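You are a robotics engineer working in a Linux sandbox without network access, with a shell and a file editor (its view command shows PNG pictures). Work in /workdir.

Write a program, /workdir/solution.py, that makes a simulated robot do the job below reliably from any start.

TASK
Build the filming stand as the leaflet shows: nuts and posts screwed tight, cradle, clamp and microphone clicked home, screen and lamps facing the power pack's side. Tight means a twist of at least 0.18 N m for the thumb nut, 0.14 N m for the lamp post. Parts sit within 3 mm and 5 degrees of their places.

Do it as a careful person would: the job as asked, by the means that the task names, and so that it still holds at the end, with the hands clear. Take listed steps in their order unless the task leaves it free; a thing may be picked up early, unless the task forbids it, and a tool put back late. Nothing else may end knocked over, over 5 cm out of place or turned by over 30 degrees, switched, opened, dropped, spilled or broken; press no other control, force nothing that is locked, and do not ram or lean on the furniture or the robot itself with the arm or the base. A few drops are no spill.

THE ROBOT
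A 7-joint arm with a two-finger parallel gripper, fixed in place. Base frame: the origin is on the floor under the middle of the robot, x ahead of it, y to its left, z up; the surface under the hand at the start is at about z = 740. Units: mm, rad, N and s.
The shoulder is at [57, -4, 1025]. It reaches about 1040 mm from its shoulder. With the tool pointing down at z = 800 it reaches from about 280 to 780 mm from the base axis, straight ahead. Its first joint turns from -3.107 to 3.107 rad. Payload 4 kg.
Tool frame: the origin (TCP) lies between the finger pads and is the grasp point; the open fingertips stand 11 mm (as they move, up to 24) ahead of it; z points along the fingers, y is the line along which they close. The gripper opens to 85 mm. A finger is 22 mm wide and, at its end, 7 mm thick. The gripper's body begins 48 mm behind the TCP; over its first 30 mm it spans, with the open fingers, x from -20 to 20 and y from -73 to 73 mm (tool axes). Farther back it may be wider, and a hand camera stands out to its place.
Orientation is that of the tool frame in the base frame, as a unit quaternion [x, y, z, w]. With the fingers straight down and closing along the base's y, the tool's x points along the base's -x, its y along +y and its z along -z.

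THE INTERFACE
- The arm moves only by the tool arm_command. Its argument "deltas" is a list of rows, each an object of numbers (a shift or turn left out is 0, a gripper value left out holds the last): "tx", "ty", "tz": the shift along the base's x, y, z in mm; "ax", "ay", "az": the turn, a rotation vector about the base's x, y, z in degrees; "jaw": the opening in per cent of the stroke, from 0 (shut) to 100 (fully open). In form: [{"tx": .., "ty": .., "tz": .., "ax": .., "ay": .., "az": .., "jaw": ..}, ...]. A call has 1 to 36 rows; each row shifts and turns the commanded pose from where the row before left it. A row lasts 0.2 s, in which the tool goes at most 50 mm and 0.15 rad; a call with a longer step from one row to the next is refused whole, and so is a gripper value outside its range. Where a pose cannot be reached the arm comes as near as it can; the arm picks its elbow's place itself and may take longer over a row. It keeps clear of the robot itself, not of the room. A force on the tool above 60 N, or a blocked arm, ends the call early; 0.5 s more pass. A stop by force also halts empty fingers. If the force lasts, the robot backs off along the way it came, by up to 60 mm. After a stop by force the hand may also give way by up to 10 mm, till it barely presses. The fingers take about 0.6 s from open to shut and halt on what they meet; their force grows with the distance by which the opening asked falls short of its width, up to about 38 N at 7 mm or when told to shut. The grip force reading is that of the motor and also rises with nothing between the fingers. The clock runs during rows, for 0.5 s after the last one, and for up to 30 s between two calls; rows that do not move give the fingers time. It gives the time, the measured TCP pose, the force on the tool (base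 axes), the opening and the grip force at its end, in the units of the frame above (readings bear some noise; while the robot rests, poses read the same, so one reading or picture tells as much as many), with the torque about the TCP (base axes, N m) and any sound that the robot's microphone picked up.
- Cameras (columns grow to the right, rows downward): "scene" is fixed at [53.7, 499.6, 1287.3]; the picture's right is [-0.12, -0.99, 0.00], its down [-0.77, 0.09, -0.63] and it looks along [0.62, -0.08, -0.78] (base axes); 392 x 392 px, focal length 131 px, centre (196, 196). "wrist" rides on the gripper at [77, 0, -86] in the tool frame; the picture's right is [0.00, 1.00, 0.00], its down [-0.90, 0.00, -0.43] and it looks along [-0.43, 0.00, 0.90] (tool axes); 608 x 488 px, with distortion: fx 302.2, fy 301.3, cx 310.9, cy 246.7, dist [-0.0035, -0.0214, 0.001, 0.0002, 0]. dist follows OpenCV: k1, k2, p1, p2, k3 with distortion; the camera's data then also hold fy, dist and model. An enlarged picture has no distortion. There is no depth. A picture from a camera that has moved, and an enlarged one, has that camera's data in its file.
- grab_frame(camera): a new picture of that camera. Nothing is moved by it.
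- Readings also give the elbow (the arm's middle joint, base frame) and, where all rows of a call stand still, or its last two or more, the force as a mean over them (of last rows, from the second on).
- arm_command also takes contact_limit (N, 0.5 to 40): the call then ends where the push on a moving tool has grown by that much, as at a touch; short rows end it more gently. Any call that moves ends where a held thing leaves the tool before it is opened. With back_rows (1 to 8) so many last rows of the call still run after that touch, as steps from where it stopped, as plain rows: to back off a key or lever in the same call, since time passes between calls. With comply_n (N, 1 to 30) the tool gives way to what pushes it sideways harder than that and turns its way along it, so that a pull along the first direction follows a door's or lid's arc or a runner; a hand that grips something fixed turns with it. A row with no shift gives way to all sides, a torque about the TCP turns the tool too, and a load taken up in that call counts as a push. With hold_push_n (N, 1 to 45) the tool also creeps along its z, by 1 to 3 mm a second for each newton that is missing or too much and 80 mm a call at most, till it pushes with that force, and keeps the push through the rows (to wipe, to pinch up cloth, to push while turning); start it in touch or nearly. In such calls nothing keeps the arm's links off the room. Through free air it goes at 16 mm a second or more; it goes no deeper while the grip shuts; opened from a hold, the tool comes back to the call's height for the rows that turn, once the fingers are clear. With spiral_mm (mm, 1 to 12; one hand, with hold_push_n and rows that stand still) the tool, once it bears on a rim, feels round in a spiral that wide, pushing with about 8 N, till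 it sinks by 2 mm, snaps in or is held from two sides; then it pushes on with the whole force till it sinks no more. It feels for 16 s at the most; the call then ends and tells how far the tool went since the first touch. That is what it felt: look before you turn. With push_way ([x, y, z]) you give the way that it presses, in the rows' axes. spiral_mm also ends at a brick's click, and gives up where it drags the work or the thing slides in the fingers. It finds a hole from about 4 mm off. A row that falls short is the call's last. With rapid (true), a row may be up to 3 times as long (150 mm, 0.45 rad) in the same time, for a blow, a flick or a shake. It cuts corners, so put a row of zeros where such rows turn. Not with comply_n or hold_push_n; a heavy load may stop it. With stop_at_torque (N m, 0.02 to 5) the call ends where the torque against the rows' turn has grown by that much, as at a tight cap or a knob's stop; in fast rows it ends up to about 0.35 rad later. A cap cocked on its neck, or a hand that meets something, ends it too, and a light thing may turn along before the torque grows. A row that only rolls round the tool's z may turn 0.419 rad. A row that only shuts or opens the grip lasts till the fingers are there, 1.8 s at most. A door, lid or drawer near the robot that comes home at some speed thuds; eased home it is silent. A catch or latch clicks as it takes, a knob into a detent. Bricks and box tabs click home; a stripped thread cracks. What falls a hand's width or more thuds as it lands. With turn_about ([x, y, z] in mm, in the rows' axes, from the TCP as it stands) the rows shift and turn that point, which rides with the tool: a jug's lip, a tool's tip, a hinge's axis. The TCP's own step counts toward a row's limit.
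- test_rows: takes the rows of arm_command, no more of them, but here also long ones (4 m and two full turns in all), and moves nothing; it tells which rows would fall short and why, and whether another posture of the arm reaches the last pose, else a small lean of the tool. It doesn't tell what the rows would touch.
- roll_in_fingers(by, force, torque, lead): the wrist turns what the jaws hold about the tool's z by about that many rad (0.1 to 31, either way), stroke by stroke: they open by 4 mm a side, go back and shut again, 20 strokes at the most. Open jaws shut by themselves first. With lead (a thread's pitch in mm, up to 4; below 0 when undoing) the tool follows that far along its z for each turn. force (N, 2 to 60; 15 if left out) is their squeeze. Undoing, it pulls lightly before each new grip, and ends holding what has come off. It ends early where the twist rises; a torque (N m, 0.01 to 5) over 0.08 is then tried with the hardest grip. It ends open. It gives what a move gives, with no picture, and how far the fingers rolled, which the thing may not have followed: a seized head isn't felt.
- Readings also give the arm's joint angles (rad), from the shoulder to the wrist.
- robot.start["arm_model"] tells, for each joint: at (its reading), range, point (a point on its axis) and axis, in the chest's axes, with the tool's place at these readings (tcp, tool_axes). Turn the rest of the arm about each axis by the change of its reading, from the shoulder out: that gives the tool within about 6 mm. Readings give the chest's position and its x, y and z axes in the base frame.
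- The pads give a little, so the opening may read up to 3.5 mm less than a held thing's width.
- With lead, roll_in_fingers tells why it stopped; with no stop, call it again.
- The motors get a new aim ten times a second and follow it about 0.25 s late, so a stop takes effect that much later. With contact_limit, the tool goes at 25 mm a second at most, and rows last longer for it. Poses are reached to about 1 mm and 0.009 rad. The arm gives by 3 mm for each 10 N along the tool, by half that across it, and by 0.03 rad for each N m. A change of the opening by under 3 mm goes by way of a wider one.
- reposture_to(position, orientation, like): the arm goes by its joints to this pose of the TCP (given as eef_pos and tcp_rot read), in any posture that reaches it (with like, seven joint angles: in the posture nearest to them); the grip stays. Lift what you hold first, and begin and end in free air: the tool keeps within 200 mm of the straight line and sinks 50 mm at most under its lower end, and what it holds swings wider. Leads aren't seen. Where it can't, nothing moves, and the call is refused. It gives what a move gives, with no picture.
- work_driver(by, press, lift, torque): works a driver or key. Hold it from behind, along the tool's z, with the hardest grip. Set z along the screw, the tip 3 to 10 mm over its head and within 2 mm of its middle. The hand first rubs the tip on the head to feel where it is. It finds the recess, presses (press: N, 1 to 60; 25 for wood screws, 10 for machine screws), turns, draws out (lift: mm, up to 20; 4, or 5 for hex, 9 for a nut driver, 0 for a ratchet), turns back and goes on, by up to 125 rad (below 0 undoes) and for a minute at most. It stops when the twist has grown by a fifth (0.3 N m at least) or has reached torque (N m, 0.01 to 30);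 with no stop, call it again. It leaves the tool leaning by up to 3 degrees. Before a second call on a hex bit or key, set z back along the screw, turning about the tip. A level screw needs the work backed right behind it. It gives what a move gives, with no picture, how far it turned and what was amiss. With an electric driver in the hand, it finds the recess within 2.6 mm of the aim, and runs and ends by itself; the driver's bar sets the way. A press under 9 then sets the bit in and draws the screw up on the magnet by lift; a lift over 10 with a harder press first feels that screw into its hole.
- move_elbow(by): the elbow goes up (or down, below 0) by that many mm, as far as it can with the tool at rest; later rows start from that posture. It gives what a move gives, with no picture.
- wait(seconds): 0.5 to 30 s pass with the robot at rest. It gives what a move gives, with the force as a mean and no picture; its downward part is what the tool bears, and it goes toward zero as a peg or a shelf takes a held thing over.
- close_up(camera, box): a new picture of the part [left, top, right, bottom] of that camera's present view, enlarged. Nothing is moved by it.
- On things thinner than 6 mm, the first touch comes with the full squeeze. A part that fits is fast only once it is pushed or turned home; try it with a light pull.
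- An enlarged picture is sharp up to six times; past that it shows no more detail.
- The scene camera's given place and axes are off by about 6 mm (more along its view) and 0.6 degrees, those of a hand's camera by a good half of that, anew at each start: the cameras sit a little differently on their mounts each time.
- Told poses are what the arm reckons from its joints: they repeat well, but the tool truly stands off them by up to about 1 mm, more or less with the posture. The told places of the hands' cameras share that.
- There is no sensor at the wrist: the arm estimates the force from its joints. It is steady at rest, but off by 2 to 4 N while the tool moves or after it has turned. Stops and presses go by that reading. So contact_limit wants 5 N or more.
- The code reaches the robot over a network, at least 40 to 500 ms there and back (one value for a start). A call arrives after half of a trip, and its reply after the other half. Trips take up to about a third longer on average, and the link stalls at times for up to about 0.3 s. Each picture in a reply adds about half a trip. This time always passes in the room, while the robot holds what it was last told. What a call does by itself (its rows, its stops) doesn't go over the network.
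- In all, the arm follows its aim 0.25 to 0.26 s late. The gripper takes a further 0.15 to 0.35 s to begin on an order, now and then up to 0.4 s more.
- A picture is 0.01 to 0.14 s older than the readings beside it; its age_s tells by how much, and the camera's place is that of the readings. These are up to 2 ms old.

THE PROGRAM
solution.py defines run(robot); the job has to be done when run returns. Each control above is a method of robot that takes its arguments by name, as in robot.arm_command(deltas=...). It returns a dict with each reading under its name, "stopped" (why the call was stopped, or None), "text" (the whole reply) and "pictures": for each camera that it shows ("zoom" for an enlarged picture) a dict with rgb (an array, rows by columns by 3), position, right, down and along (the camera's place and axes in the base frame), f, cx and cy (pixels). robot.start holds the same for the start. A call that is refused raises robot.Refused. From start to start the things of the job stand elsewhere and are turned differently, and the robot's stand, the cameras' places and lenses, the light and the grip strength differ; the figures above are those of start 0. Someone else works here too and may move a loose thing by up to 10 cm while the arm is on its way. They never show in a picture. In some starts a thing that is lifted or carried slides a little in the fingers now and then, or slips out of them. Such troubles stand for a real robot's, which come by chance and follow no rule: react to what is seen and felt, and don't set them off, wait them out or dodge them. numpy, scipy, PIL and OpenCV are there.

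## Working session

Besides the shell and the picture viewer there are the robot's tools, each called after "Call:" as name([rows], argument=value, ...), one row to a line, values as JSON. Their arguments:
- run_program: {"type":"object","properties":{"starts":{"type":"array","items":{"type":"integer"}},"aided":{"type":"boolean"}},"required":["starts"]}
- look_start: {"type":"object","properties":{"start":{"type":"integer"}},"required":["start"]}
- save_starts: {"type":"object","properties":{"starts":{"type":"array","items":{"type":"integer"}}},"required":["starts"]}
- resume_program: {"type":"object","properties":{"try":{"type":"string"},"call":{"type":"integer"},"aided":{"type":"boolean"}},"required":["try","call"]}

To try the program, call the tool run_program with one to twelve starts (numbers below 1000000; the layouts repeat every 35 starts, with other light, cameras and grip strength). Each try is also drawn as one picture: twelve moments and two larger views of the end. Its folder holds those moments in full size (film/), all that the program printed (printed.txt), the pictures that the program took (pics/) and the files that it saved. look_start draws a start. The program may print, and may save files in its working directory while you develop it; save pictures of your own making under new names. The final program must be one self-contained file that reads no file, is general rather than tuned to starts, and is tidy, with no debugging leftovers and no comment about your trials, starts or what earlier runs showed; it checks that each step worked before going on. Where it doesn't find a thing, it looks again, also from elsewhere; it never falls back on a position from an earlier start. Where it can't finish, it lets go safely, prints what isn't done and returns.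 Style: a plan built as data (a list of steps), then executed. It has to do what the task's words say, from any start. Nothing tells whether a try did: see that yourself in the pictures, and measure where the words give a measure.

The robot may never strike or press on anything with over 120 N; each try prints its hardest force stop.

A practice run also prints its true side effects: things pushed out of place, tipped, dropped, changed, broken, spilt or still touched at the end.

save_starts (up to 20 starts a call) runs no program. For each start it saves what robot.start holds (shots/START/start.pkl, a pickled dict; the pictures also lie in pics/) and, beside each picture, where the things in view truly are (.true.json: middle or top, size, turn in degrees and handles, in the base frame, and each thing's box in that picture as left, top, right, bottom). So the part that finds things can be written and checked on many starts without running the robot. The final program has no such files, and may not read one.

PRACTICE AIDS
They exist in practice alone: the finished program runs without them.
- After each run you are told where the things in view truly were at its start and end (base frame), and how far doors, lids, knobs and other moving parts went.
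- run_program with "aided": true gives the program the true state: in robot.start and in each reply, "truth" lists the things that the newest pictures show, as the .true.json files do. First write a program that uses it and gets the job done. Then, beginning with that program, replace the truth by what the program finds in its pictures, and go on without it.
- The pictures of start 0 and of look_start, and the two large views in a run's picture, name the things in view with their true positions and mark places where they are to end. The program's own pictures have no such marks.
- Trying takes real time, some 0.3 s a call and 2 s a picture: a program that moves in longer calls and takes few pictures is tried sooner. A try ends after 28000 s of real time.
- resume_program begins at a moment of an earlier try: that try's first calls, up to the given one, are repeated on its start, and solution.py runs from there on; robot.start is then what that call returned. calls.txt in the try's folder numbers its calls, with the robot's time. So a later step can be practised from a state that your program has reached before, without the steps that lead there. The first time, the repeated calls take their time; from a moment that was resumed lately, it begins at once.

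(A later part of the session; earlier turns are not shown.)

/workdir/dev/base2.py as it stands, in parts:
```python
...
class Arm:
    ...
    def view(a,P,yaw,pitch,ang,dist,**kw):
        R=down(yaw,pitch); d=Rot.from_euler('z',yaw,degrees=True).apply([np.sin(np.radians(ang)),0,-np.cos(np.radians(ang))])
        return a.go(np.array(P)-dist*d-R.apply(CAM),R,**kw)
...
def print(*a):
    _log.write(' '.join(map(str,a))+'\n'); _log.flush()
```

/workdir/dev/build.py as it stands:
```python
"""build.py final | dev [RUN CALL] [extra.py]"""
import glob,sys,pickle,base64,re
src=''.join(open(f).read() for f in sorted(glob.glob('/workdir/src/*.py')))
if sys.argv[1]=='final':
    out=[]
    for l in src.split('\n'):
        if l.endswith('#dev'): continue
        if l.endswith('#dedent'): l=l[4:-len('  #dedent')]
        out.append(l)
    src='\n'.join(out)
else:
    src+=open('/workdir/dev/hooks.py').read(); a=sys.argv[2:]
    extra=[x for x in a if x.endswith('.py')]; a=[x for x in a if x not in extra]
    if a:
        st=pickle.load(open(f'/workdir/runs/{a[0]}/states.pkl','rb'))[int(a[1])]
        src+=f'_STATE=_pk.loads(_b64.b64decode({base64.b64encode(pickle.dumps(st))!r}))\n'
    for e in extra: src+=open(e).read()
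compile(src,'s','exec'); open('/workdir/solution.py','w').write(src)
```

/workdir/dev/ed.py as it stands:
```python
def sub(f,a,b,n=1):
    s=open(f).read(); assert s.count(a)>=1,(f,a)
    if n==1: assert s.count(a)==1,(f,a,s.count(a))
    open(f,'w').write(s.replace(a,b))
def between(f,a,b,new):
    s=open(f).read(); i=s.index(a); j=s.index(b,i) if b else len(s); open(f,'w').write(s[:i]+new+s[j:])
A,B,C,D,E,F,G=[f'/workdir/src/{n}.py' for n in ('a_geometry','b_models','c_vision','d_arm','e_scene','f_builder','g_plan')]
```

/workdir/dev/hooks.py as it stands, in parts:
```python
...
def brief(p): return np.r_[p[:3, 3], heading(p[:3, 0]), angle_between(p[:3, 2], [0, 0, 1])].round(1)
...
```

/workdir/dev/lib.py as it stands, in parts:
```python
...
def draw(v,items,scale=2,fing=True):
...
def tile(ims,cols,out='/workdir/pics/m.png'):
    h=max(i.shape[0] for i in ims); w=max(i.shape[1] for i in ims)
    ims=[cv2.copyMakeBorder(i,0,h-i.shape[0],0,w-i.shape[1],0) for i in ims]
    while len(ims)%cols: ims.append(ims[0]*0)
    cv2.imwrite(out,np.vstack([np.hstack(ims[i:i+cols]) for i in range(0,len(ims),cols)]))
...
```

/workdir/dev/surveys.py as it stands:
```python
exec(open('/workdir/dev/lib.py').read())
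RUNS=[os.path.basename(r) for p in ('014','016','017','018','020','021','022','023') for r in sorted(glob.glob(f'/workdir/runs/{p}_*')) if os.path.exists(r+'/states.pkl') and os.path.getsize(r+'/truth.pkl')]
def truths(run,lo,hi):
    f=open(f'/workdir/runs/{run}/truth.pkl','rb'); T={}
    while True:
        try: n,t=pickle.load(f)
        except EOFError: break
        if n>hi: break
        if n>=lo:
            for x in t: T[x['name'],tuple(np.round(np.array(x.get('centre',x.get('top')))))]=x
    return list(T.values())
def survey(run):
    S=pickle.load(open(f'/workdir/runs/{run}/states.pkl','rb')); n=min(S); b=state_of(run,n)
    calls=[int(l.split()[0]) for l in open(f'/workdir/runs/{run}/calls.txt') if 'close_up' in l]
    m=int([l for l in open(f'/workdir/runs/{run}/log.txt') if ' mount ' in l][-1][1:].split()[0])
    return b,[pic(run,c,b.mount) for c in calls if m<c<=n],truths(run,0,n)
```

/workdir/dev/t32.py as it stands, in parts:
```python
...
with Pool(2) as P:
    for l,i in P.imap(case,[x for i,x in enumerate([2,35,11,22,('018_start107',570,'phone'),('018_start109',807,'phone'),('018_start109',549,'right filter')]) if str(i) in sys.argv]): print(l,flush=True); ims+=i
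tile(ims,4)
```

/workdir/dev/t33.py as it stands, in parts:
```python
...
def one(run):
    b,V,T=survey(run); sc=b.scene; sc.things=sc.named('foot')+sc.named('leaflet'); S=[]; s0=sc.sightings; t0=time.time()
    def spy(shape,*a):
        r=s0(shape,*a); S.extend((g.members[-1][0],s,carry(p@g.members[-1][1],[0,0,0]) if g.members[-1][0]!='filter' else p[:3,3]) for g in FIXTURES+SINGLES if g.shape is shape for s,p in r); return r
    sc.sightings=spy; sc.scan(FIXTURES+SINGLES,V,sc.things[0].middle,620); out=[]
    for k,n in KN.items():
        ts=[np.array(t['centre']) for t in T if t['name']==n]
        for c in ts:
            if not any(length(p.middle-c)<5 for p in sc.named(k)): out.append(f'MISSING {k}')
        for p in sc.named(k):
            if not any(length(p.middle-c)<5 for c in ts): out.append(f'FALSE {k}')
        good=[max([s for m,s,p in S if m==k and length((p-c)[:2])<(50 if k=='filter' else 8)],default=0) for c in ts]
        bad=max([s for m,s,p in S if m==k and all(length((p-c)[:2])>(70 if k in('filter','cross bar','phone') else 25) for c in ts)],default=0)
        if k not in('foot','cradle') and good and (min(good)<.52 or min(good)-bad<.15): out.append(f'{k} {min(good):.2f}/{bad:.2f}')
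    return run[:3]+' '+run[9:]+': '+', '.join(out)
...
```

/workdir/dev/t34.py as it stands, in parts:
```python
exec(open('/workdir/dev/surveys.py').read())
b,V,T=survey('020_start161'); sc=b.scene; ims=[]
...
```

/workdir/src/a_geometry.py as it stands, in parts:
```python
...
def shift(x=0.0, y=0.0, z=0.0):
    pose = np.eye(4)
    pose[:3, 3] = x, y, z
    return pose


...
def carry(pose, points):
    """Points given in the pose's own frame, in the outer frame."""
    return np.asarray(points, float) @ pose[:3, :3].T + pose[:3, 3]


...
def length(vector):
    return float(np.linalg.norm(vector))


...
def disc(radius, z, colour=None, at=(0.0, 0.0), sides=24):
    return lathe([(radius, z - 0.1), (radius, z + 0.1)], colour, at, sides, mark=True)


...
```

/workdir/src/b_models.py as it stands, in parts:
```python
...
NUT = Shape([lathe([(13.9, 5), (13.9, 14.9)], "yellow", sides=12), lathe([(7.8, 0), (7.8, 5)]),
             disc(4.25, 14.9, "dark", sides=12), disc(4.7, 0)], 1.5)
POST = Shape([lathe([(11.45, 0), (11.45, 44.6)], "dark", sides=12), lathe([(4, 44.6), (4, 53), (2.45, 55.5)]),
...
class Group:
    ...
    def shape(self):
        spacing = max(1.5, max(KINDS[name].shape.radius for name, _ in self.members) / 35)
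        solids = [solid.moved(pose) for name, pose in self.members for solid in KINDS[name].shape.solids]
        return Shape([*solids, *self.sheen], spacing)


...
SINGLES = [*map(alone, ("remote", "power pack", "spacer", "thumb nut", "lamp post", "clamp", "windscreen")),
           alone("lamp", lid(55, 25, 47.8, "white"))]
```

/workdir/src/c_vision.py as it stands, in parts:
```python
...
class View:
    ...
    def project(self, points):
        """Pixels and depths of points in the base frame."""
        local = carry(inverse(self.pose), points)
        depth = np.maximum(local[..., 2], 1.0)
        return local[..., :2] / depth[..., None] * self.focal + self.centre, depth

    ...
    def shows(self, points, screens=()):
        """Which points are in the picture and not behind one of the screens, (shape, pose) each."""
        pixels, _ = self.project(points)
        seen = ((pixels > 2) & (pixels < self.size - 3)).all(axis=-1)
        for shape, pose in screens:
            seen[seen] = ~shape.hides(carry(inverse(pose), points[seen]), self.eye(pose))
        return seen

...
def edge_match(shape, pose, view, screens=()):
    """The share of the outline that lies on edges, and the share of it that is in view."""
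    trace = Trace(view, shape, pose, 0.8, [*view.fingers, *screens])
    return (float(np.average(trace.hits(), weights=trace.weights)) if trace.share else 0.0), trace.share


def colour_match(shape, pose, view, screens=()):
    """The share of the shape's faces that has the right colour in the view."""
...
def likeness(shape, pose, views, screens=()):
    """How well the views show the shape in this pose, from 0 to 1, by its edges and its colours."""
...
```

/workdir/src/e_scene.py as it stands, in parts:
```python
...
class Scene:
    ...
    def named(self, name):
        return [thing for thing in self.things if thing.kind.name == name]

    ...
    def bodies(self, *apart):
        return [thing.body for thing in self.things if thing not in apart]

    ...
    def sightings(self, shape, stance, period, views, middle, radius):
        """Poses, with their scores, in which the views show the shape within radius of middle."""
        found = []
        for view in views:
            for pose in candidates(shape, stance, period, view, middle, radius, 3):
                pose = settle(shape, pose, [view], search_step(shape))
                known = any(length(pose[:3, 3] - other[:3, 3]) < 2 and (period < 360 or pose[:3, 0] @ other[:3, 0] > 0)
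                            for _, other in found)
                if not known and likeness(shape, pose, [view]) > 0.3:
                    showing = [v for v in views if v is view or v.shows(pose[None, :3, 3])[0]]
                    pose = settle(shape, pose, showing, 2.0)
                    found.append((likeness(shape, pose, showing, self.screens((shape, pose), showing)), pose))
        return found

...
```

```bash
cd /workdir && cat > dev/t35.py <<'E'
exec(open('/workdir/dev/surveys.py').read())
ims=[]
for run in ('014_start36','014_start69','018_start109','020_start158'):
    b,V,T=survey(run); sc=b.scene; sc.things=sc.named('foot')+sc.named('leaflet')
    g=[g for g in SINGLES if g.lowest=='lamp'][0]
    S=sorted(sc.sightings(g.shape,shift(z=sc.level),g.period,V,sc.things[0].middle,620),key=lambda i:-i[0]); seen=[]
    for s,p in S:
        if any(length(p[:3,3]-q[:3,3])<10 for q in seen): continue
        seen.append(p)
        t=min(T,key=lambda t:length(np.array(t.get('centre',t.get('top')))[:2]-p[:2,3]))
        print(run,round(s,2),brief(p),t['name'],t.get('centre'),[(i,round(edge_match(g.shape,p,v)[0],2),round(float(edge_match(g.shape,p,v)[1]),2),round(colour_match(g.shape,p,v),2)) for i,v in enumerate(V) if v.shows(p[None,:3,3])[0]])
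        v=max(V,key=lambda v:likeness(g.shape,p,[v])); im=draw(v,[(g.shape,p)],2)[::-1,::-1]
        px=(v.project(carry(p,g.shape.middle))[0]*2).astype(int); ims.append(cv2.copyMakeBorder(im,130,130,130,130,0)[max(px[1],0):px[1]+260,max(px[0],0):px[0]+260])
        if len(seen)==4: break
tile(ims,4)
E
export OMP_NUM_THREADS=1 OPENBLAS_NUM_THREADS=1; python3 dev/t35.py; tail -2 /tmp/t33.txt
```

```text
014_start36 0.6 [641.2 323.7 739.3  22.5   0. ] video lamp [642.0, 320.0, 764.0] [(2, 0.61, 1.0, 1.0), (3, 0.53, 1.0, 1.0), (4, 0.68, 0.86, 0.98), (5, 0.63, 1.0, 1.0)]
014_start36 0.54 [708.9 149.6 739.3 -33.5   0. ] video lamp [706.0, 147.0, 764.0] [(2, 0.55, 1.0, 1.0), (3, 0.54, 1.0, 1.0), (4, 0.91, 0.21, 1.0)]
014_start36 0.52 [ 601.4  999.6  739.3 -120.     0. ] filming phone [399.0, 695.0, 774.0] [(7, 0.37, 0.8, 0.91)]
014_start36 0.47 [ 591.9  986.1  739.3 -120.     0. ] filming phone [399.0, 695.0, 774.0] [(7, 0.34, 0.87, 0.93)]
014_start69 0.59 [692.8 393.6 739.2 -58.3   0. ] video lamp [688.0, 391.0, 764.0] [(2, 0.19, 0.02, 0.0), (3, 0.46, 0.37, 1.0), (4, 0.57, 1.0, 1.0), (5, 0.64, 1.0, 1.0)]
014_start69 0.59 [587.7 337.  739.2 -42.9   0. ] video lamp [584.0, 333.0, 764.0] [(2, 0.54, 0.98, 1.0), (3, 0.63, 0.96, 1.0), (4, 0.59, 1.0, 1.0), (5, 0.6, 1.0, 1.0)]
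014_start69 0.57 [448.8 759.2 739.2 131.5   0. ] filming phone [318.0, 750.0, 774.0] [(5, 0.11, 0.81, 0.97), (6, 0.24, 1.0, 0.97), (7, 0.55, 0.98, 0.97)]
014_start69 0.28 [ 451.6  778.9  739.2 -142.8    0. ] filming phone [318.0, 750.0, 774.0] [(5, 0.09, 0.82, 0.9), (6, 0.11, 1.0, 0.97), (7, 0.39, 1.0, 1.0)]
018_start109 0.61 [ 643.4  247.3  739.5 -159.5    0. ] video lamp [643.0, 251.0, 764.0] [(2, 0.54, 1.0, 1.0), (3, 0.52, 1.0, 1.0), (4, 0.75, 1.0, 1.0), (5, 0.63, 1.0, 1.0)]
018_start109 0.59 [560.3 179.2 739.5  46.8   0. ] video lamp [564.0, 177.0, 764.0] [(2, 0.61, 1.0, 1.0), (3, 0.59, 1.0, 1.0)]
018_start109 0.5 [ 579.4  842.8  739.5 -139.6    0. ] filming phone [354.0, 685.0, 774.0] [(5, 0.01, 0.21, 1.0), (6, 0.16, 0.42, 0.99), (7, 0.36, 1.0, 1.0)]
018_start109 0.48 [ 625.6  888.4  739.5 -139.6    0. ] filming phone [354.0, 685.0, 774.0] [(7, 0.35, 0.97, 1.0)]
020_start158 0.7 [ 280.4 -103.5  739.1   -3.     0. ] video lamp [280.0, -107.0, 764.0] [(1, 0.78, 1.0, 0.99), (2, 0.65, 1.0, 1.0)]
020_start158 0.59 [ 535.3 -414.4  739.1  145.1    0. ] video lamp [537.0, -411.0, 764.0] [(2, 0.54, 1.0, 1.0), (3, 0.52, 1.0, 0.99), (4, 0.72, 1.0, 1.0), (5, 0.62, 1.0, 1.0)]
020_start158 0.46 [810.4 -12.  739.1 179.6   0. ] filming phone [744.0, 104.0, 774.0] [(5, 0.19, 0.84, 0.93), (6, 0.34, 1.0, 1.0)]
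020_start158 0.45 [859.4  -8.4 739.1 179.7   0. ] filming phone [744.0, 104.0, 774.0] [(5, 0.05, 0.61, 0.93), (6, 0.34, 1.0, 0.92)]
020 163: FALSE foot, lamp 0.57/0.46, FALSE clamp, FALSE microphone
020 164: FALSE foot, FALSE clamp, FALSE microphone
```

View /workdir/pics/m.png

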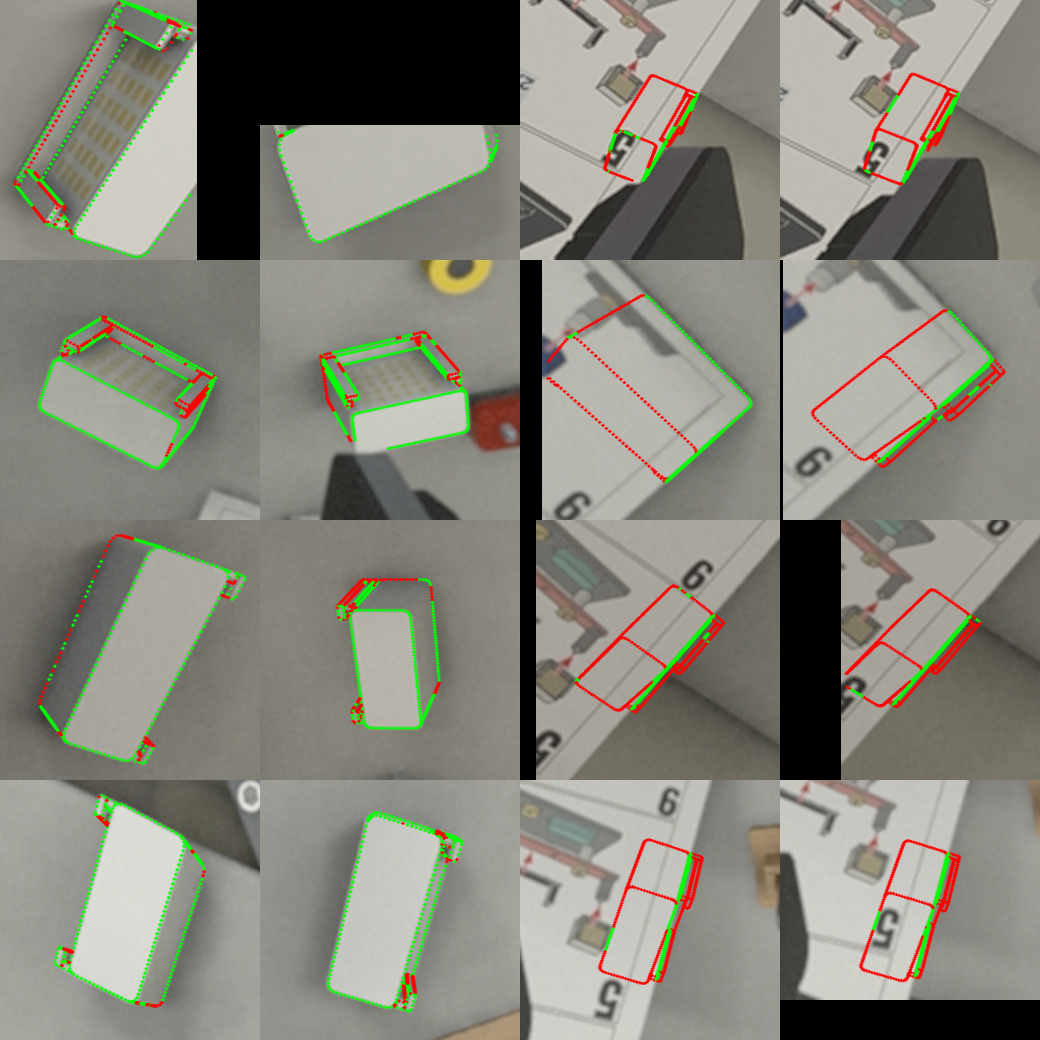

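```bash
cd /workdir && python3 - <<'E'
exec(open('/workdir/dev/ed.py').read())
sub(B,'disc(4.25, 14.9, "dark", sides=12)','disc(4.25, 14.9, sides=12)')
sub(E,'''                if not known and likeness(shape, pose, [view]) > 0.3:
''','''                in_sight = view.shows(carry(pose, [shape.middle]), self.bodies())[0]
                if in_sight and not known and likeness(shape, pose, [view]) > 0.3:
''')
sub('/workdir/dev/t33.py',"if not any(length(p.middle-c)<5 for c in ts):","if ts and not any(length(p.middle-c)<5 for c in ts):")
E
export OMP_NUM_THREADS=1 OPENBLAS_NUM_THREADS=1; time python3 dev/t33.py 020_start161 014_start36 014_start69 020_start158 014_start60 017_start73
```

```text
014 36: 
014 60: thumb nut 0.62/0.54, windscreen 0.51/0.00
014 69: windscreen 0.49/0.00
017 73: thumb nut 0.70/0.55
020 158: 
020 161: thumb nut 0.68/0.55, windscreen 0.52/0.00
real	3m47.019s
user	7m21.118s
sys	0m4.458s
```

```bash
cd /workdir && export OMP_NUM_THREADS=1 OPENBLAS_NUM_THREADS=1; (timeout 560 python3 dev/t19.py $(seq 0 17) > /tmp/t19a.txt 2>&1 & timeout 560 python3 dev/t19.py $(seq 18 34) > /tmp/t19b.txt 2>&1; wait); cat /tmp/t19a.txt /tmp/t19b.txt | cut -c1-260; python3 dev/build.py final
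```

```text
0 13s lamp post:regrasp(up1) lean15 | windscreen:lean5
1 10s lamp:regrasp(up1)  | filter:lean10 g1 | filter:lean15 g1 | phone:lean20
2 14s lamp:lean10 | filter:lean4 cant4 | filter:lean10 g1 | phone:lean15
3 17s remote:lean10 | cradle:lean5 | phone:lean40 cant3 | clamp:lean25
4 14s filter:lean15 | filter:lean30 | phone:lean6 cant4
5 17s power pack:lean25 | lamp:regrasp(up1)  | lamp:lean0 g1 | filter:lean10
6 14s 
7 14s 
8 15s lamp post:regrasp(up1) lean15 | filter:lean10 | phone:lean5
9 19s spacer:lean5 | lamp post:regrasp(up1) lean5 | lamp:lean20 g1 | filter:lean10 g1 | filter:lean15 g1 | phone:lean5 | windscreen:lean10
10 16s remote:lean15 | lamp:lean0 g1 | filter:lean10 | clamp:lean10
11 13s clamp:lean5 | windscreen:lean10
12 12s filter:lean5 | filter:lean20
13 13s spacer:lean25 | phone:lean10
14 8s power pack:lean20 | lamp:lean15 | phone:lean25
15 11s lamp:lean20 g1 | filter:lean5 | phone:lean15
16 9s phone:lean25
17 10s spacer:lean5 | lamp:lean10
18 11s spacer:lean5 | lamp:lean5
19 10s 
20 11s power pack:lean10 | lamp:regrasp(up1)  | phone:lean4 cant4
21 11s power pack:lean5 | cradle:lean5 | phone:lean25
22 16s thumb nut:regrasp(up1) lean15 | phone:lean10
23 14s thumb nut:regrasp(up1)  | lamp:lean5 | filter:lean5 | phone:lean10
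24 13s filter:lean15
25 13s remote:lean5 | filter:lean25 g1 | filter:lean20 g1 | phone:lean26 cant7
26 13s spacer:lean5 | lamp:lean20 g1
27 14s lamp post:regrasp(up1) lean5 | lamp:lean0 g1
28 12s filter:lean5 | filter:lean15 | phone:lean25
29 13s lamp post:regrasp(up1) 
30 14s lamp post:regrasp(up1) lean10 | lamp:lean10 g1 | phone:lean10
31 12s filter:lean11 cant4 | filter:lean15 g1 | phone:lean30 cant3
32 17s remote:lean30 | (5s) | lamp post:regrasp(up1) lean15 | lamp:lean0 g1 | filter:lean10 | filter:lean25
33 12s 
34 13s lamp post:regrasp(up1) lean5 | lamp:lean5 | phone:lean40
```

Call:
run_program(starts=[166,167,168,170,173,187,196,197,198,207,209,178], aided=false)

```text
start 166: the program ran to its end; ended at 1263 s after 499 calls; force stops 0; side effects: none; picture: runs/021_start166/film.png
truly, at the start (base frame, mm): cross bar middle [613.0, -54.0, 759.0], turned -95.0 degrees; spacer tube middle [303.0, -19.0, 757.0], turned 108.0 degrees; video lamp middle [378.0, -390.0, 764.0], turned -29.0 degrees; warm filter middle [596.0, -281.0, 775.0], turned -88.0 degrees; spacer tube middle [362.0, -143.0, 757.0], turned -20.0 degrees; video lamp middle [827.0, -306.0, 764.0], turned 177.0 degrees; warm filter middle [599.0, -365.0, 775.0], turned -88.0 degrees; filming phone middle [620.0, 251.0, 774.0], turned -90.0 degrees; foam windscreen middle [387.0, 392.0, 755.0], turned 79.0 degrees; power pack middle [484.0, -247.0, 752.0], turned 60.0 degrees; shutter remote middle [373.0, -308.0, 747.0], turned 96.0 degrees; thumb nut middle [362.0, 242.0, 747.0], turned -33.0 degrees; lamp post middle [351.0, -16.0, 768.0], turned -39.0 degrees; thumb nut middle [356.0, 46.0, 747.0], turned 151.0 degrees; lamp post middle [331.0, -222.0,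 768.0], turned 61.0 degrees; phone cradle middle [529.0, 203.0, 771.0], turned -94.0 degrees
truly, at the end (base frame, mm): cross bar middle [500.0, -60.0, 797.0], turned 90.0 degrees; spacer tube middle [500.0, -154.0, 771.0], turned 96.0 degrees; video lamp middle [497.0, 88.0, 866.0], turned -90.0 degrees; warm filter middle [485.0, -208.0, 875.0], turned -90.0 degrees; spacer tube middle [499.0, 35.0, 771.0], turned 28.0 degrees; video lamp middle [497.0, -208.0, 866.0], turned -90.0 degrees; warm filter middle [486.0, 88.0, 875.0], turned 90.0 degrees; filming phone middle [500.0, -60.0, 830.0], turned -90.0 degrees; foam windscreen middle [500.0, -60.0, 912.0], turned 22.0 degrees; power pack middle [436.0, -30.0, 766.0], turned -90.0 degrees; shutter remote middle [436.0, -114.0, 761.0], turned 166.0 degrees; thumb nut middle [500.0, 34.0, 804.0], turned -86.0 degrees; lamp post middle [500.0, 88.0, 825.0], turned -29.0 degrees; thumb nut middle [500.0, -154.0, 804.0], turned 68.0 degrees; lamp post middle [500.0, -208.0, 825.0], turned 92.0 degrees; phone cradle middle [500.0, -60.0, 816.0], turned -90.0 degrees

start 167: the program ran to its end; ended at 1778 s after 586 calls; force stops 0; side effects: none; picture: runs/021_start167/film.png
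truly, at the start (base frame, mm): cross bar middle [561.0, 397.0, 759.0], turned -46.0 degrees; spacer tube middle [324.0, 383.0, 757.0], turned 48.0 degrees; video lamp middle [423.0, 84.0, 764.0], turned -159.0 degrees; warm filter middle [668.0, 157.0, 775.0], turned -47.0 degrees; spacer tube middle [56.0, 490.0, 757.0], turned 141.0 degrees; video lamp middle [544.0, 145.0, 764.0], turned -141.0 degrees; warm filter middle [725.0, 96.0, 775.0], turned -47.0 degrees; filming phone middle [402.0, 634.0, 774.0], turned -69.0 degrees; foam windscreen middle [197.0, 523.0, 755.0], turned 160.0 degrees; power pack middle [692.0, -33.0, 752.0], turned -102.0 degrees; shutter remote middle [531.0, -3.0, 747.0], turned 78.0 degrees; thumb nut middle [172.0, 479.0, 747.0], turned -135.0 degrees; lamp post middle [606.0, -18.0, 768.0], turned 160.0 degrees; thumb nut middle [235.0, 292.0, 747.0], turned -41.0 degrees; lamp post middle [759.0, 210.0, 768.0], turned -32.0 degrees; phone cradle middle [311.0, 525.0, 771.0], turned -34.0 degrees
truly, at the end (base frame, mm): cross bar middle [466.0, 312.0, 797.0], turned 135.0 degrees; video lamp middle [569.0, 204.0, 866.0], turned -45.0 degrees; warm filter middle [351.0, 405.0, 875.0], turned 135.0 degrees; video lamp middle [359.0, 414.0, 866.0], turned -45.0 degrees; warm filter middle [723.0, 97.0, 781.0], turned -48.0 degrees; filming phone middle [402.0, 634.0, 774.0], turned -69.0 degrees; foam windscreen middle [197.0, 523.0, 755.0], turned 160.0 degrees; power pack middle [400.0, 287.0, 766.0], turned -46.0 degrees; phone cradle middle [466.0, 312.0, 816.0], turned -45.0 degrees; top clamp middle [64.0, 574.0, 751.0], turned 147.0 degrees; loan phone middle [198.0, 757.0, 773.0], turned -45.0 degrees; blue small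 plug middle [82.0, 695.0, 744.0], turned -45.0 degrees; loan phone middle [142.0, 814.0, 773.0], turned -45.0 degrees; blue wide plug middle [48.0, 729.0, 744.0], turned -45.0 degrees; blue lead middle [-19.0, 628.0, 742.0]; orange small plug middle [7.0, 769.0, 744.0], turned -45.0 degrees
Not done: right filter, phone, clamp, microphone, windscreen (no filter is to be seen)

start 168: the program ran to its end; ended at 1269 s after 508 calls; force stops 0; side effects: none; picture: runs/021_start168/film.png
truly, at the start (base frame, mm): cross bar middle [713.0, 28.0, 759.0], turned -91.0 degrees; spacer tube middle [602.0, 433.0, 757.0], turned 146.0 degrees; video lamp middle [435.0, -71.0, 764.0], turned -28.0 degrees; warm filter middle [752.0, -199.0, 775.0], turned -99.0 degrees; spacer tube middle [541.0, 475.0, 757.0], turned -64.0 degrees; video lamp middle [622.0, -227.0, 764.0], turned -32.0 degrees; warm filter middle [739.0, -282.0, 775.0], turned -99.0 degrees; filming phone middle [798.0, 310.0, 774.0], turned -108.0 degrees; foam windscreen middle [423.0, 390.0, 755.0], turned 79.0 degrees; power pack middle [613.0, -316.0, 752.0], turned 174.0 degrees; shutter remote middle [550.0, -126.0, 747.0], turned 174.0 degrees; thumb nut middle [567.0, 290.0, 747.0], turned -63.0 degrees; lamp post middle [457.0, -143.0, 768.0], turned -105.0 degrees; thumb nut middle [498.0, 352.0, 747.0], turned -14.0 degrees; lamp post middle [525.0, -309.0, 768.0], turned -88.0 degrees; phone cradle middle [646.0, 277.0, 771.0], turned -87.0 degrees
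truly, at the end (base frame, mm): cross bar middle [600.0, 40.0, 797.0], turned -90.0 degrees; spacer tube middle [600.0, -54.0, 771.0], turned 112.0 degrees; video lamp middle [596.0, 188.0, 866.0], turned -90.0 degrees; warm filter middle [585.0, -107.0, 875.0], turned -91.0 degrees; spacer tube middle [600.0, 133.0, 771.0], turned -81.0 degrees; video lamp middle [597.0, -108.0, 866.0], turned -91.0 degrees; warm filter middle [585.0, 188.0, 875.0], turned 90.0 degrees; filming phone middle [600.0, 39.0, 830.0], turned -90.0 degrees; foam windscreen middle [600.0, 39.0, 912.0], turned 50.0 degrees; power pack middle [536.0, 70.0, 766.0], turned -90.0 degrees; shutter remote middle [536.0, -16.0, 761.0], turned -173.0 degrees; thumb nut middle [600.0, -54.0, 804.0], turned -123.0 degrees; lamp post middle [600.0, -108.0, 825.0], turned -88.0 degrees; thumb nut middle [600.0, 134.0, 804.0], turned -54.0 degrees; lamp post middle [599.0, 188.0, 825.0], turned -46.0 degrees; phone cradle middle [600.0, 40.0, 816.0], turned -90.0 degrees

start 170: the program ran to its end; ended at 1376 s after 517 calls; force stops 0; side effects: none; picture: runs/021_start170/film.png
truly, at the start (base frame, mm): cross bar middle [655.0, 15.0, 759.0], turned -91.0 degrees; spacer tube middle [363.0, 401.0, 757.0], turned -81.0 degrees; video lamp middle [383.0, -162.0, 764.0], turned 172.0 degrees; warm filter middle [667.0, -208.0, 775.0], turned -90.0 degrees; spacer tube middle [403.0, 444.0, 757.0], turned 27.0 degrees; video lamp middle [723.0, -388.0, 764.0], turned 171.0 degrees; warm filter middle [667.0, -292.0, 775.0], turned -90.0 degrees; filming phone middle [728.0, 323.0, 774.0], turned -109.0 degrees; foam windscreen middle [408.0, -17.0, 755.0], turned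 175.0 degrees; power pack middle [555.0, -376.0, 752.0], turned 129.0 degrees; shutter remote middle [380.0, -77.0, 747.0], turned 32.0 degrees; thumb nut middle [339.0, 51.0, 747.0], turned 58.0 degrees; lamp post middle [476.0, -136.0, 768.0], turned -171.0 degrees; thumb nut middle [420.0, 262.0, 747.0], turned 91.0 degrees; lamp post middle [763.0, -275.0, 768.0], turned 39.0 degrees; phone cradle middle [586.0, 296.0, 771.0], turned -100.0 degrees
truly, at the end (base frame, mm): cross bar middle [549.0, 39.0, 797.0], turned -91.0 degrees; video lamp middle [543.0, -109.0, 866.0], turned -91.0 degrees; warm filter middle [537.0, 186.0, 875.0], turned 89.0 degrees; video lamp middle [548.0, 187.0, 866.0], turned -91.0 degrees; warm filter middle [531.0, -109.0, 875.0], turned -91.0 degrees; filming phone middle [549.0, 39.0, 830.0], turned -91.0 degrees; foam windscreen middle [549.0, 39.0, 912.0], turned -172.0 degrees; power pack middle [485.0, 70.0, 766.0], turned -91.0 degrees; shutter remote middle [485.0, -15.0, 761.0], turned 32.0 degrees; thumb nut middle [550.0, 133.0, 804.0], turned 35.0 degrees; lamp post middle [547.0, -109.0, 825.0], turned 179.0 degrees; thumb nut middle [548.0, -55.0, 804.0], turned 38.0 degrees; lamp post middle [552.0, 187.0, 825.0], turned 90.0 degrees; phone cradle middle [549.0, 39.0, 816.0], turned -91.0 degrees; top clamp middle [549.0, 39.0, 863.0], turned 89.0 degrees; microphone middle [549.0, 39.0, 890.0], turned -119.0 degrees

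start 173: the program ran to its end; ended at 1441 s after 608 calls; force stops 0; side effects: none; picture: runs/021_start173/film.png
truly, at the start (base frame, mm): cross bar middle [481.0, 481.0, 759.0], turned -58.0 degrees; spacer tube middle [165.0, 578.0, 757.0], turned 152.0 degrees; video lamp middle [403.0, 111.0, 764.0], turned 84.0 degrees; spacer tube middle [110.0, 417.0, 757.0], turned -89.0 degrees; video lamp middle [519.0, 189.0, 764.0], turned 163.0 degrees; filming phone middle [295.0, 673.0, 774.0], turned -36.0 degrees; foam windscreen middle [127.0, 690.0, 755.0], turned 48.0 degrees; power pack middle [234.0, 248.0, 752.0], turned -11.0 degrees; shutter remote middle [653.0, 123.0, 747.0], turned 180.0 degrees; thumb nut middle [103.0, 483.0, 747.0], turned 128.0 degrees; lamp post middle [294.0, 178.0, 768.0], turned -61.0 degrees; thumb nut middle [40.0, 532.0, 747.0], turned -119.0 degrees; lamp post middle [234.0, 485.0, 768.0], turned 88.0 degrees; phone cradle middle [243.0, 585.0, 771.0], turned -45.0 degrees; top clamp middle [279.0, 317.0, 751.0], turned -43.0 degrees; microphone middle [186.0, 519.0, 769.0], turned -47.0 degrees
truly, at the end (base frame, mm): cross bar middle [396.0, 381.0, 797.0], turned -45.0 degrees; video lamp middle [289.0, 483.0, 866.0], turned -46.0 degrees; warm filter middle [490.0, 266.0, 875.0], turned -45.0 degrees; spacer tube middle [330.0, 448.0, 771.0], turned -91.0 degrees; video lamp middle [498.0, 273.0, 866.0], turned -45.0 degrees; warm filter middle [280.0, 476.0, 875.0], turned 135.0 degrees; filming phone middle [396.0, 381.0, 830.0], turned -45.0 degrees; foam windscreen middle [397.0, 381.0, 912.0], turned 20.0 degrees; power pack middle [330.0, 358.0, 766.0], turned 135.0 degrees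; shutter remote middle [389.0, 298.0, 761.0], turned -153.0 degrees; thumb nut middle [329.0, 448.0, 804.0], turned 81.0 degrees; lamp post middle [500.0, 276.0, 825.0], turned -74.0 degrees; thumb nut middle [462.0, 315.0, 804.0], turned 173.0 degrees; lamp post middle [291.0, 486.0, 825.0], turned 166.0 degrees; phone cradle middle [396.0, 381.0, 816.0], turned -45.0 degrees; top clamp middle [396.0, 381.0, 863.0], turned -45.0 degrees

start 187: the program ran to its end; ended at 1593 s after 617 calls; force stops 0; side effects: none; picture: runs/021_start187/film.png
truly, at the start (base frame, mm): cross bar middle [554.0, 449.0, 759.0], turned -39.0 degrees; spacer tube middle [214.0, 326.0, 757.0], turned -68.0 degrees; video lamp middle [454.0, 103.0, 764.0], turned -123.0 degrees; warm filter middle [731.0, 264.0, 775.0], turned -48.0 degrees; spacer tube middle [365.0, 235.0, 757.0], turned -118.0 degrees; video lamp middle [517.0, 188.0, 764.0], turned 160.0 degrees; warm filter middle [788.0, 202.0, 775.0], turned -48.0 degrees; filming phone middle [342.0, 654.0, 774.0], turned -48.0 degrees; foam windscreen middle [277.0, 357.0, 755.0], turned 141.0 degrees; power pack middle [691.0, 82.0, 752.0], turned 8.0 degrees; shutter remote middle [585.0, 115.0, 747.0], turned -86.0 degrees; thumb nut middle [136.0, 521.0, 747.0], turned -96.0 degrees; lamp post middle [283.0, 434.0, 768.0], turned -80.0 degrees; thumb nut middle [186.0, 572.0, 747.0], turned -90.0 degrees; lamp post middle [544.0, 60.0, 768.0], turned -123.0 degrees; phone cradle middle [313.0, 581.0, 771.0], turned -45.0 degrees
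truly, at the end (base frame, mm): cross bar middle [467.0, 382.0, 797.0], turned 135.0 degrees; spacer tube middle [533.0, 315.0, 771.0], turned -93.0 degrees; video lamp middle [358.0, 483.0, 866.0], turned -45.0 degrees; warm filter middle [350.0, 474.0, 875.0], turned 135.0 degrees; spacer tube middle [400.0, 447.0, 771.0], turned -164.0 degrees; video lamp middle [569.0, 275.0, 866.0], turned -45.0 degrees; warm filter middle [561.0, 267.0, 875.0], turned -45.0 degrees; filming phone middle [467.0, 381.0, 830.0], turned -45.0 degrees; foam windscreen middle [467.0, 381.0, 912.0], turned 140.0 degrees; power pack middle [400.0, 358.0, 766.0], turned 135.0 degrees; shutter remote middle [460.0, 297.0, 761.0], turned -58.0 degrees; thumb nut middle [400.0, 448.0, 804.0], turned -129.0 degrees; lamp post middle [361.0, 486.0, 825.0], turned -71.0 degrees; thumb nut middle [533.0, 316.0, 804.0], turned -154.0 degrees; lamp post middle [572.0, 278.0, 825.0], turned -101.0 degrees; phone cradle middle [467.0, 382.0, 816.0], turned -45.0 degrees

start 196: the program ran to its end; ended at 1466 s after 565 calls; force stops 0; side effects: none; picture: runs/021_start196/film.png
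truly, at the start (base frame, mm): cross bar middle [600.0, 267.0, 759.0], turned -88.0 degrees; spacer tube middle [321.0, 205.0, 757.0], turned -1.0 degrees; video lamp middle [383.0, 44.0, 764.0], turned -125.0 degrees; warm filter middle [613.0, 43.0, 775.0], turned -101.0 degrees; spacer tube middle [395.0, 539.0, 757.0], turned -29.0 degrees; video lamp middle [470.0, 45.0, 764.0], turned 2.0 degrees; warm filter middle [597.0, -40.0, 775.0], turned -101.0 degrees; filming phone middle [626.0, 542.0, 774.0], turned -82.0 degrees; foam windscreen middle [307.0, 361.0, 755.0], turned -163.0 degrees; power pack middle [304.0, 25.0, 752.0], turned -98.0 degrees; shutter remote middle [456.0, -149.0, 747.0], turned -156.0 degrees; thumb nut middle [344.0, 494.0, 747.0], turned 67.0 degrees; thumb nut middle [368.0, 589.0, 747.0], turned 10.0 degrees; lamp post middle [404.0, 135.0, 768.0], turned -61.0 degrees; phone cradle middle [537.0, 548.0, 771.0], turned -98.0 degrees; top clamp middle [659.0, 314.0, 751.0], turned 83.0 degrees
truly, at the end (base frame, mm): cross bar middle [501.0, 290.0, 797.0], turned -90.0 degrees; spacer tube middle [500.0, 196.0, 771.0], turned -13.0 degrees; video lamp middle [383.0, 44.0, 764.0], turned -125.0 degrees; warm filter middle [614.0, 43.0, 775.0], turned -101.0 degrees; spacer tube middle [500.0, 384.0, 771.0], turned -66.0 degrees; video lamp middle [550.0, 4.0, 756.0], turned 77.0 degrees; warm filter middle [599.0, -40.0, 775.0], turned -101.0 degrees; filming phone middle [626.0, 542.0, 774.0], turned -82.0 degrees; foam windscreen middle [307.0, 361.0, 755.0], turned -163.0 degrees; power pack middle [436.0, 320.0, 766.0], turned -90.0 degrees; shutter remote middle [436.0, 235.0, 761.0], turned -90.0 degrees; thumb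 nut middle [500.0, 196.0, 804.0], turned 42.0 degrees; lamp post middle [501.0, 438.0, 825.0], turned -57.0 degrees; thumb nut middle [500.0, 384.0, 804.0], turned -26.0 degrees; lamp post middle [500.0, 142.0, 825.0], turned -91.0 degrees; phone cradle middle [501.0, 290.0, 816.0], turned -90.0 degrees
Not done: left lamp, right lamp, left filter, right filter, phone, clamp, microphone, windscreen (the arm stopped on its way (stopped in row 17: the arm was blocked; the commanded pose is now the measured one))

start 197: the program ran to its end; ended at 1329 s after 551 calls; force stops 0; side effects: none; picture: runs/021_start197/film.png
truly, at the start (base frame, mm): cross bar middle [523.0, 484.0, 759.0], turned -45.0 degrees; spacer tube middle [277.0, 306.0, 757.0], turned -124.0 degrees; video lamp middle [365.0, 262.0, 764.0], turned -175.0 degrees; warm filter middle [669.0, 183.0, 775.0], turned -66.0 degrees; spacer tube middle [85.0, 465.0, 757.0], turned -89.0 degrees; video lamp middle [460.0, 115.0, 764.0], turned 159.0 degrees; warm filter middle [703.0, 106.0, 775.0], turned -66.0 degrees; filming phone middle [321.0, 685.0, 774.0], turned -41.0 degrees; foam windscreen middle [13.0, 563.0, 755.0], turned 171.0 degrees; power pack middle [479.0, 209.0, 752.0], turned 114.0 degrees; shutter remote middle [612.0, 318.0, 747.0], turned 165.0 degrees; thumb nut middle [412.0, 703.0, 747.0], turned -141.0 degrees; lamp post middle [391.0, 175.0, 768.0], turned -9.0 degrees; thumb nut middle [226.0, 417.0, 747.0], turned -112.0 degrees; lamp post middle [185.0, 367.0, 768.0], turned -46.0 degrees; phone cradle middle [268.0, 623.0, 771.0], turned -48.0 degrees
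truly, at the end (base frame, mm): cross bar middle [432.0, 417.0, 797.0], turned -45.0 degrees; spacer tube middle [498.0, 350.0, 771.0], turned -139.0 degrees; video lamp middle [534.0, 310.0, 866.0], turned -44.0 degrees; warm filter middle [527.0, 302.0, 875.0], turned -44.0 degrees; spacer tube middle [365.0, 483.0, 771.0], turned -103.0 degrees; video lamp middle [325.0, 519.0, 866.0], turned -45.0 degrees; warm filter middle [317.0, 510.0, 875.0], turned 135.0 degrees; filming phone middle [432.0, 417.0, 830.0], turned -45.0 degrees; foam windscreen middle [432.0, 417.0, 912.0], turned 141.0 degrees; power pack middle [365.0, 393.0, 766.0], turned 135.0 degrees; shutter remote middle [425.0, 333.0, 761.0], turned -178.0 degrees; thumb nut middle [498.0, 351.0, 804.0], turned -121.0 degrees; lamp post middle [327.0, 522.0, 825.0], turned 16.0 degrees; thumb nut middle [365.0, 484.0, 804.0], turned -121.0 degrees; lamp post middle [537.0, 312.0, 825.0], turned -105.0 degrees; phone cradle middle [432.0, 417.0, 816.0], turned -45.0 degrees

start 198: the program ran to its end; ended at 1407 s after 550 calls; force stops 0; side effects: none; picture: runs/021_start198/film.png
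truly, at the start (base frame, mm): cross bar middle [597.0, 101.0, 759.0], turned -90.0 degrees; video lamp middle [611.0, -278.0, 764.0], turned 155.0 degrees; warm filter middle [491.0, -138.0, 775.0], turned -93.0 degrees; video lamp middle [729.0, -317.0, 764.0], turned -101.0 degrees; warm filter middle [487.0, -222.0, 775.0], turned -93.0 degrees; filming phone middle [715.0, 328.0, 774.0], turned -84.0 degrees; power pack middle [342.0, -17.0, 752.0], turned 21.0 degrees; shutter remote middle [368.0, -162.0, 747.0], turned 159.0 degrees; lamp post middle [339.0, -213.0, 768.0], turned 171.0 degrees; lamp post middle [528.0, -293.0, 768.0], turned -87.0 degrees; phone cradle middle [517.0, 351.0, 771.0], turned -88.0 degrees; top clamp middle [301.0, 93.0, 751.0], turned -174.0 degrees; filter block middle [489.0, -180.0, 750.0], turned -93.0 degrees; leaflet middle [792.0, -9.0, 873.0], turned -79.0 degrees; stand foot middle [472.0, 90.0, 776.0], turned -90.0 degrees; bar rest middle [597.0, 101.0, 745.0], turned 0.0 degrees
truly, at the end (base frame, mm): cross bar middle [501.0, 89.0, 797.0], turned -90.0 degrees; video lamp middle [497.0, 237.0, 866.0], turned -89.0 degrees; warm filter middle [485.0, 237.0, 875.0], turned 90.0 degrees; video lamp middle [498.0, -59.0, 866.0], turned -89.0 degrees; warm filter middle [486.0, -59.0, 875.0], turned 90.0 degrees; filming phone middle [501.0, 89.0, 830.0], turned -90.0 degrees; foam windscreen middle [502.0, 89.0, 912.0], turned 139.0 degrees; power pack middle [436.0, 120.0, 766.0], turned 90.0 degrees; shutter remote middle [436.0, 34.0, 761.0], turned 145.0 degrees; thumb nut middle [500.0, 184.0, 804.0], turned 44.0 degrees; lamp post middle [502.0, -59.0, 825.0], turned -133.0 degrees; thumb nut middle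 [501.0, -4.0, 804.0], turned -167.0 degrees; lamp post middle [500.0, 237.0, 825.0], turned 1.0 degrees; phone cradle middle [501.0, 89.0, 816.0], turned -90.0 degrees; top clamp middle [501.0, 89.0, 863.0], turned -90.0 degrees; microphone middle [501.0, 89.0, 890.0], turned -135.0 degrees

start 207: the program ran to its end; ended at 1613 s after 624 calls; force stops 0; side effects: none; picture: runs/021_start207/film.png
truly, at the start (base frame, mm): cross bar middle [575.0, 422.0, 759.0], turned -40.0 degrees; spacer tube middle [494.0, 100.0, 757.0], turned -176.0 degrees; video lamp middle [670.0, 191.0, 764.0], turned 168.0 degrees; warm filter middle [756.0, 264.0, 775.0], turned -34.0 degrees; spacer tube middle [238.0, 536.0, 757.0], turned 162.0 degrees; video lamp middle [751.0, 56.0, 764.0], turned 166.0 degrees; warm filter middle [825.0, 217.0, 775.0], turned -34.0 degrees; filming phone middle [395.0, 602.0, 774.0], turned -46.0 degrees; foam windscreen middle [112.0, 538.0, 755.0], turned 78.0 degrees; power pack middle [602.0, 82.0, 752.0], turned -113.0 degrees; shutter remote middle [836.0, 394.0, 747.0], turned 53.0 degrees; thumb nut middle [258.0, 448.0, 747.0], turned -176.0 degrees; lamp post middle [701.0, 125.0, 768.0], turned -123.0 degrees; thumb nut middle [179.0, 450.0, 747.0], turned -78.0 degrees; lamp post middle [856.0, 104.0, 768.0], turned 119.0 degrees; phone cradle middle [326.0, 548.0, 771.0], turned -46.0 degrees
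truly, at the end (base frame, mm): cross bar middle [501.0, 346.0, 797.0], turned 135.0 degrees; spacer tube middle [435.0, 412.0, 771.0], turned -133.0 degrees; video lamp middle [394.0, 448.0, 866.0], turned -45.0 degrees; warm filter middle [386.0, 439.0, 875.0], turned 135.0 degrees; spacer tube middle [569.0, 280.0, 771.0], turned 135.0 degrees; video lamp middle [603.0, 239.0, 866.0], turned -46.0 degrees; warm filter middle [595.0, 231.0, 875.0], turned -45.0 degrees; filming phone middle [501.0, 346.0, 830.0], turned -46.0 degrees; foam windscreen middle [501.0, 346.0, 912.0], turned 33.0 degrees; power pack middle [435.0, 322.0, 766.0], turned -45.0 degrees; shutter remote middle [495.0, 262.0, 761.0], turned 29.0 degrees; thumb nut middle [435.0, 413.0, 804.0], turned 151.0 degrees; lamp post middle [397.0, 451.0, 825.0], turned -14.0 degrees; thumb nut middle [568.0, 280.0, 804.0], turned -149.0 degrees; lamp post middle [606.0, 241.0, 825.0], turned 155.0 degrees; phone cradle middle [501.0, 346.0, 816.0], turned -46.0 degrees

start 209: the program ran to its end; ended at 1378 s after 545 calls; force stops 0; side effects: none; picture: runs/021_start209/film.png
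truly, at the start (base frame, mm): cross bar middle [466.0, 512.0, 759.0], turned -45.0 degrees; video lamp middle [583.0, 334.0, 764.0], turned -43.0 degrees; warm filter middle [637.0, 234.0, 775.0], turned -42.0 degrees; video lamp middle [688.0, 391.0, 764.0], turned -58.0 degrees; warm filter middle [700.0, 179.0, 775.0], turned -42.0 degrees; filming phone middle [318.0, 750.0, 774.0], turned -45.0 degrees; power pack middle [604.0, 105.0, 752.0], turned 26.0 degrees; shutter remote middle [512.0, 320.0, 747.0], turned -13.0 degrees; lamp post middle [512.0, 156.0, 768.0], turned 90.0 degrees; phone cradle middle [242.0, 697.0, 771.0], turned -46.0 degrees; top clamp middle [384.0, 234.0, 751.0], turned 153.0 degrees; filter block middle [669.0, 206.0, 750.0], turned -42.0 degrees; stand foot middle [376.0, 433.0, 776.0], turned -45.0 degrees; bar rest middle [466.0, 512.0, 745.0], turned 45.0 degrees
truly, at the end (base frame, mm): cross bar middle [396.0, 454.0, 797.0], turned -45.0 degrees; video lamp middle [498.0, 346.0, 866.0], turned -45.0 degrees; warm filter middle [490.0, 338.0, 875.0], turned 135.0 degrees; video lamp middle [290.0, 556.0, 866.0], turned -44.0 degrees; warm filter middle [282.0, 547.0, 875.0], turned 135.0 degrees; filming phone middle [396.0, 453.0, 830.0], turned -45.0 degrees; foam windscreen middle [397.0, 453.0, 912.0], turned 70.0 degrees; power pack middle [330.0, 429.0, 766.0], turned 135.0 degrees; shutter remote middle [390.0, 369.0, 761.0], turned 46.0 degrees; thumb nut middle [330.0, 519.0, 804.0], turned 172.0 degrees; lamp post middle [292.0, 558.0, 825.0], turned 17.0 degrees; thumb nut middle [463.0, 386.0, 804.0], turned 105.0 degrees; lamp post middle [500.0, 349.0, 825.0], turned 136.0 degrees; phone cradle middle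 [396.0, 454.0, 816.0], turned -45.0 degrees; top clamp middle [396.0, 453.0, 863.0], turned -45.0 degrees; microphone middle [396.0, 453.0, 890.0], turned -68.0 degrees

start 178: the program ran to its end; ended at 1468 s after 626 calls; force stops 0; side effects: none; picture: runs/021_start178/film.png
truly, at the start (base frame, mm): cross bar middle [471.0, 557.0, 759.0], turned -41.0 degrees; spacer tube middle [57.0, 593.0, 757.0], turned 133.0 degrees; video lamp middle [524.0, 250.0, 764.0], turned -132.0 degrees; spacer tube middle [234.0, 346.0, 757.0], turned 122.0 degrees; video lamp middle [624.0, 250.0, 764.0], turned 59.0 degrees; filming phone middle [252.0, 803.0, 774.0], turned -43.0 degrees; foam windscreen middle [13.0, 643.0, 755.0], turned -38.0 degrees; power pack middle [495.0, 349.0, 752.0], turned -146.0 degrees; shutter remote middle [720.0, 401.0, 747.0], turned -131.0 degrees; thumb nut middle [184.0, 532.0, 747.0], turned -47.0 degrees; lamp post middle [247.0, 409.0, 768.0], turned 104.0 degrees; thumb nut middle [192.0, 451.0, 747.0], turned 74.0 degrees; lamp post middle [436.0, 264.0, 768.0], turned 63.0 degrees; phone cradle middle [185.0, 725.0, 771.0], turned -41.0 degrees; top clamp middle [111.0, 840.0, 751.0], turned -120.0 degrees; microphone middle [148.0, 597.0, 769.0], turned -24.0 degrees
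truly, at the end (base frame, mm): cross bar middle [361.0, 488.0, 797.0], turned -45.0 degrees; video lamp middle [463.0, 381.0, 866.0], turned -45.0 degrees; warm filter middle [246.0, 583.0, 875.0], turned 135.0 degrees; video lamp middle [254.0, 591.0, 866.0], turned -45.0 degrees; warm filter middle [455.0, 373.0, 875.0], turned 135.0 degrees; filming phone middle [362.0, 488.0, 830.0], turned -45.0 degrees; foam windscreen middle [362.0, 488.0, 912.0], turned -54.0 degrees; power pack middle [294.0, 465.0, 766.0], turned -45.0 degrees; shutter remote middle [354.0, 405.0, 761.0], turned -127.0 degrees; thumb nut middle [294.0, 555.0, 804.0], turned -90.0 degrees; lamp post middle [257.0, 593.0, 825.0], turned 136.0 degrees; thumb nut middle [427.0, 422.0, 804.0], turned -13.0 degrees; lamp post middle [466.0, 384.0, 825.0], turned 78.0 degrees; phone cradle middle [361.0, 488.0, 816.0], turned -45.0 degrees; top clamp middle [362.0, 488.0, 863.0], turned -44.0 degrees; microphone middle [362.0, 488.0, 890.0], turned -10.0 degrees
```

```bash
cd /workdir; cp -r src dev/src_021; head -c 900 runs/021_start196/calls.txt; echo; wc -l runs/021_start196/calls.txt; grep -n -i -E 'blocked|stopp|thud|left the|refus' runs/021_start196/calls.txt | cut -c1-260 | head -40; ls runs/021_start196
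```

```text
1 2.6 s arm_command
2 2.7 s close_up
3 8.4 s arm_command
4 8.5 s close_up
5 8.6 s close_up
6 12.3 s arm_command
7 12.3 s close_up
8 16.0 s arm_command
9 16.1 s close_up
10 16.2 s close_up
11 27.0 s arm_command
12 27.1 s close_up
13 29.1 s arm_command
14 29.2 s close_up
15 31.6 s arm_command
16 31.7 s close_up
17 33.9 s arm_command
18 34.0 s close_up
19 36.4 s arm_command
20 36.5 s close_up
21 38.8 s arm_command
22 38.9 s close_up
23 41.3 s arm_command
24 41.3 s close_up
25 43.3 s arm_command
26 43.4 s close_up
27 79.0 s arm_command
28 79.1 s close_up
29 85.4 s arm_command
30 85.5 s close_up
31 86.6 s wait
32 88.4 s arm_command
33 93.2 s arm_command
34 93.2 s close_up
35 97.5 s arm_command
36 97.5 s close_up
37 101.2 s arm_command
38 101.3 s close_up
39 107.2 s arm_command
40 107.2 s close_up
41 111.5 s arm_command
42 111.5 s close_up
43 115.8 s arm_command
44 115.8 s close_up
45 131.7 s 
565 runs/021_start196/calls.txt
calls.txt
film
film.png
pics
printed.txt
solution.py
```

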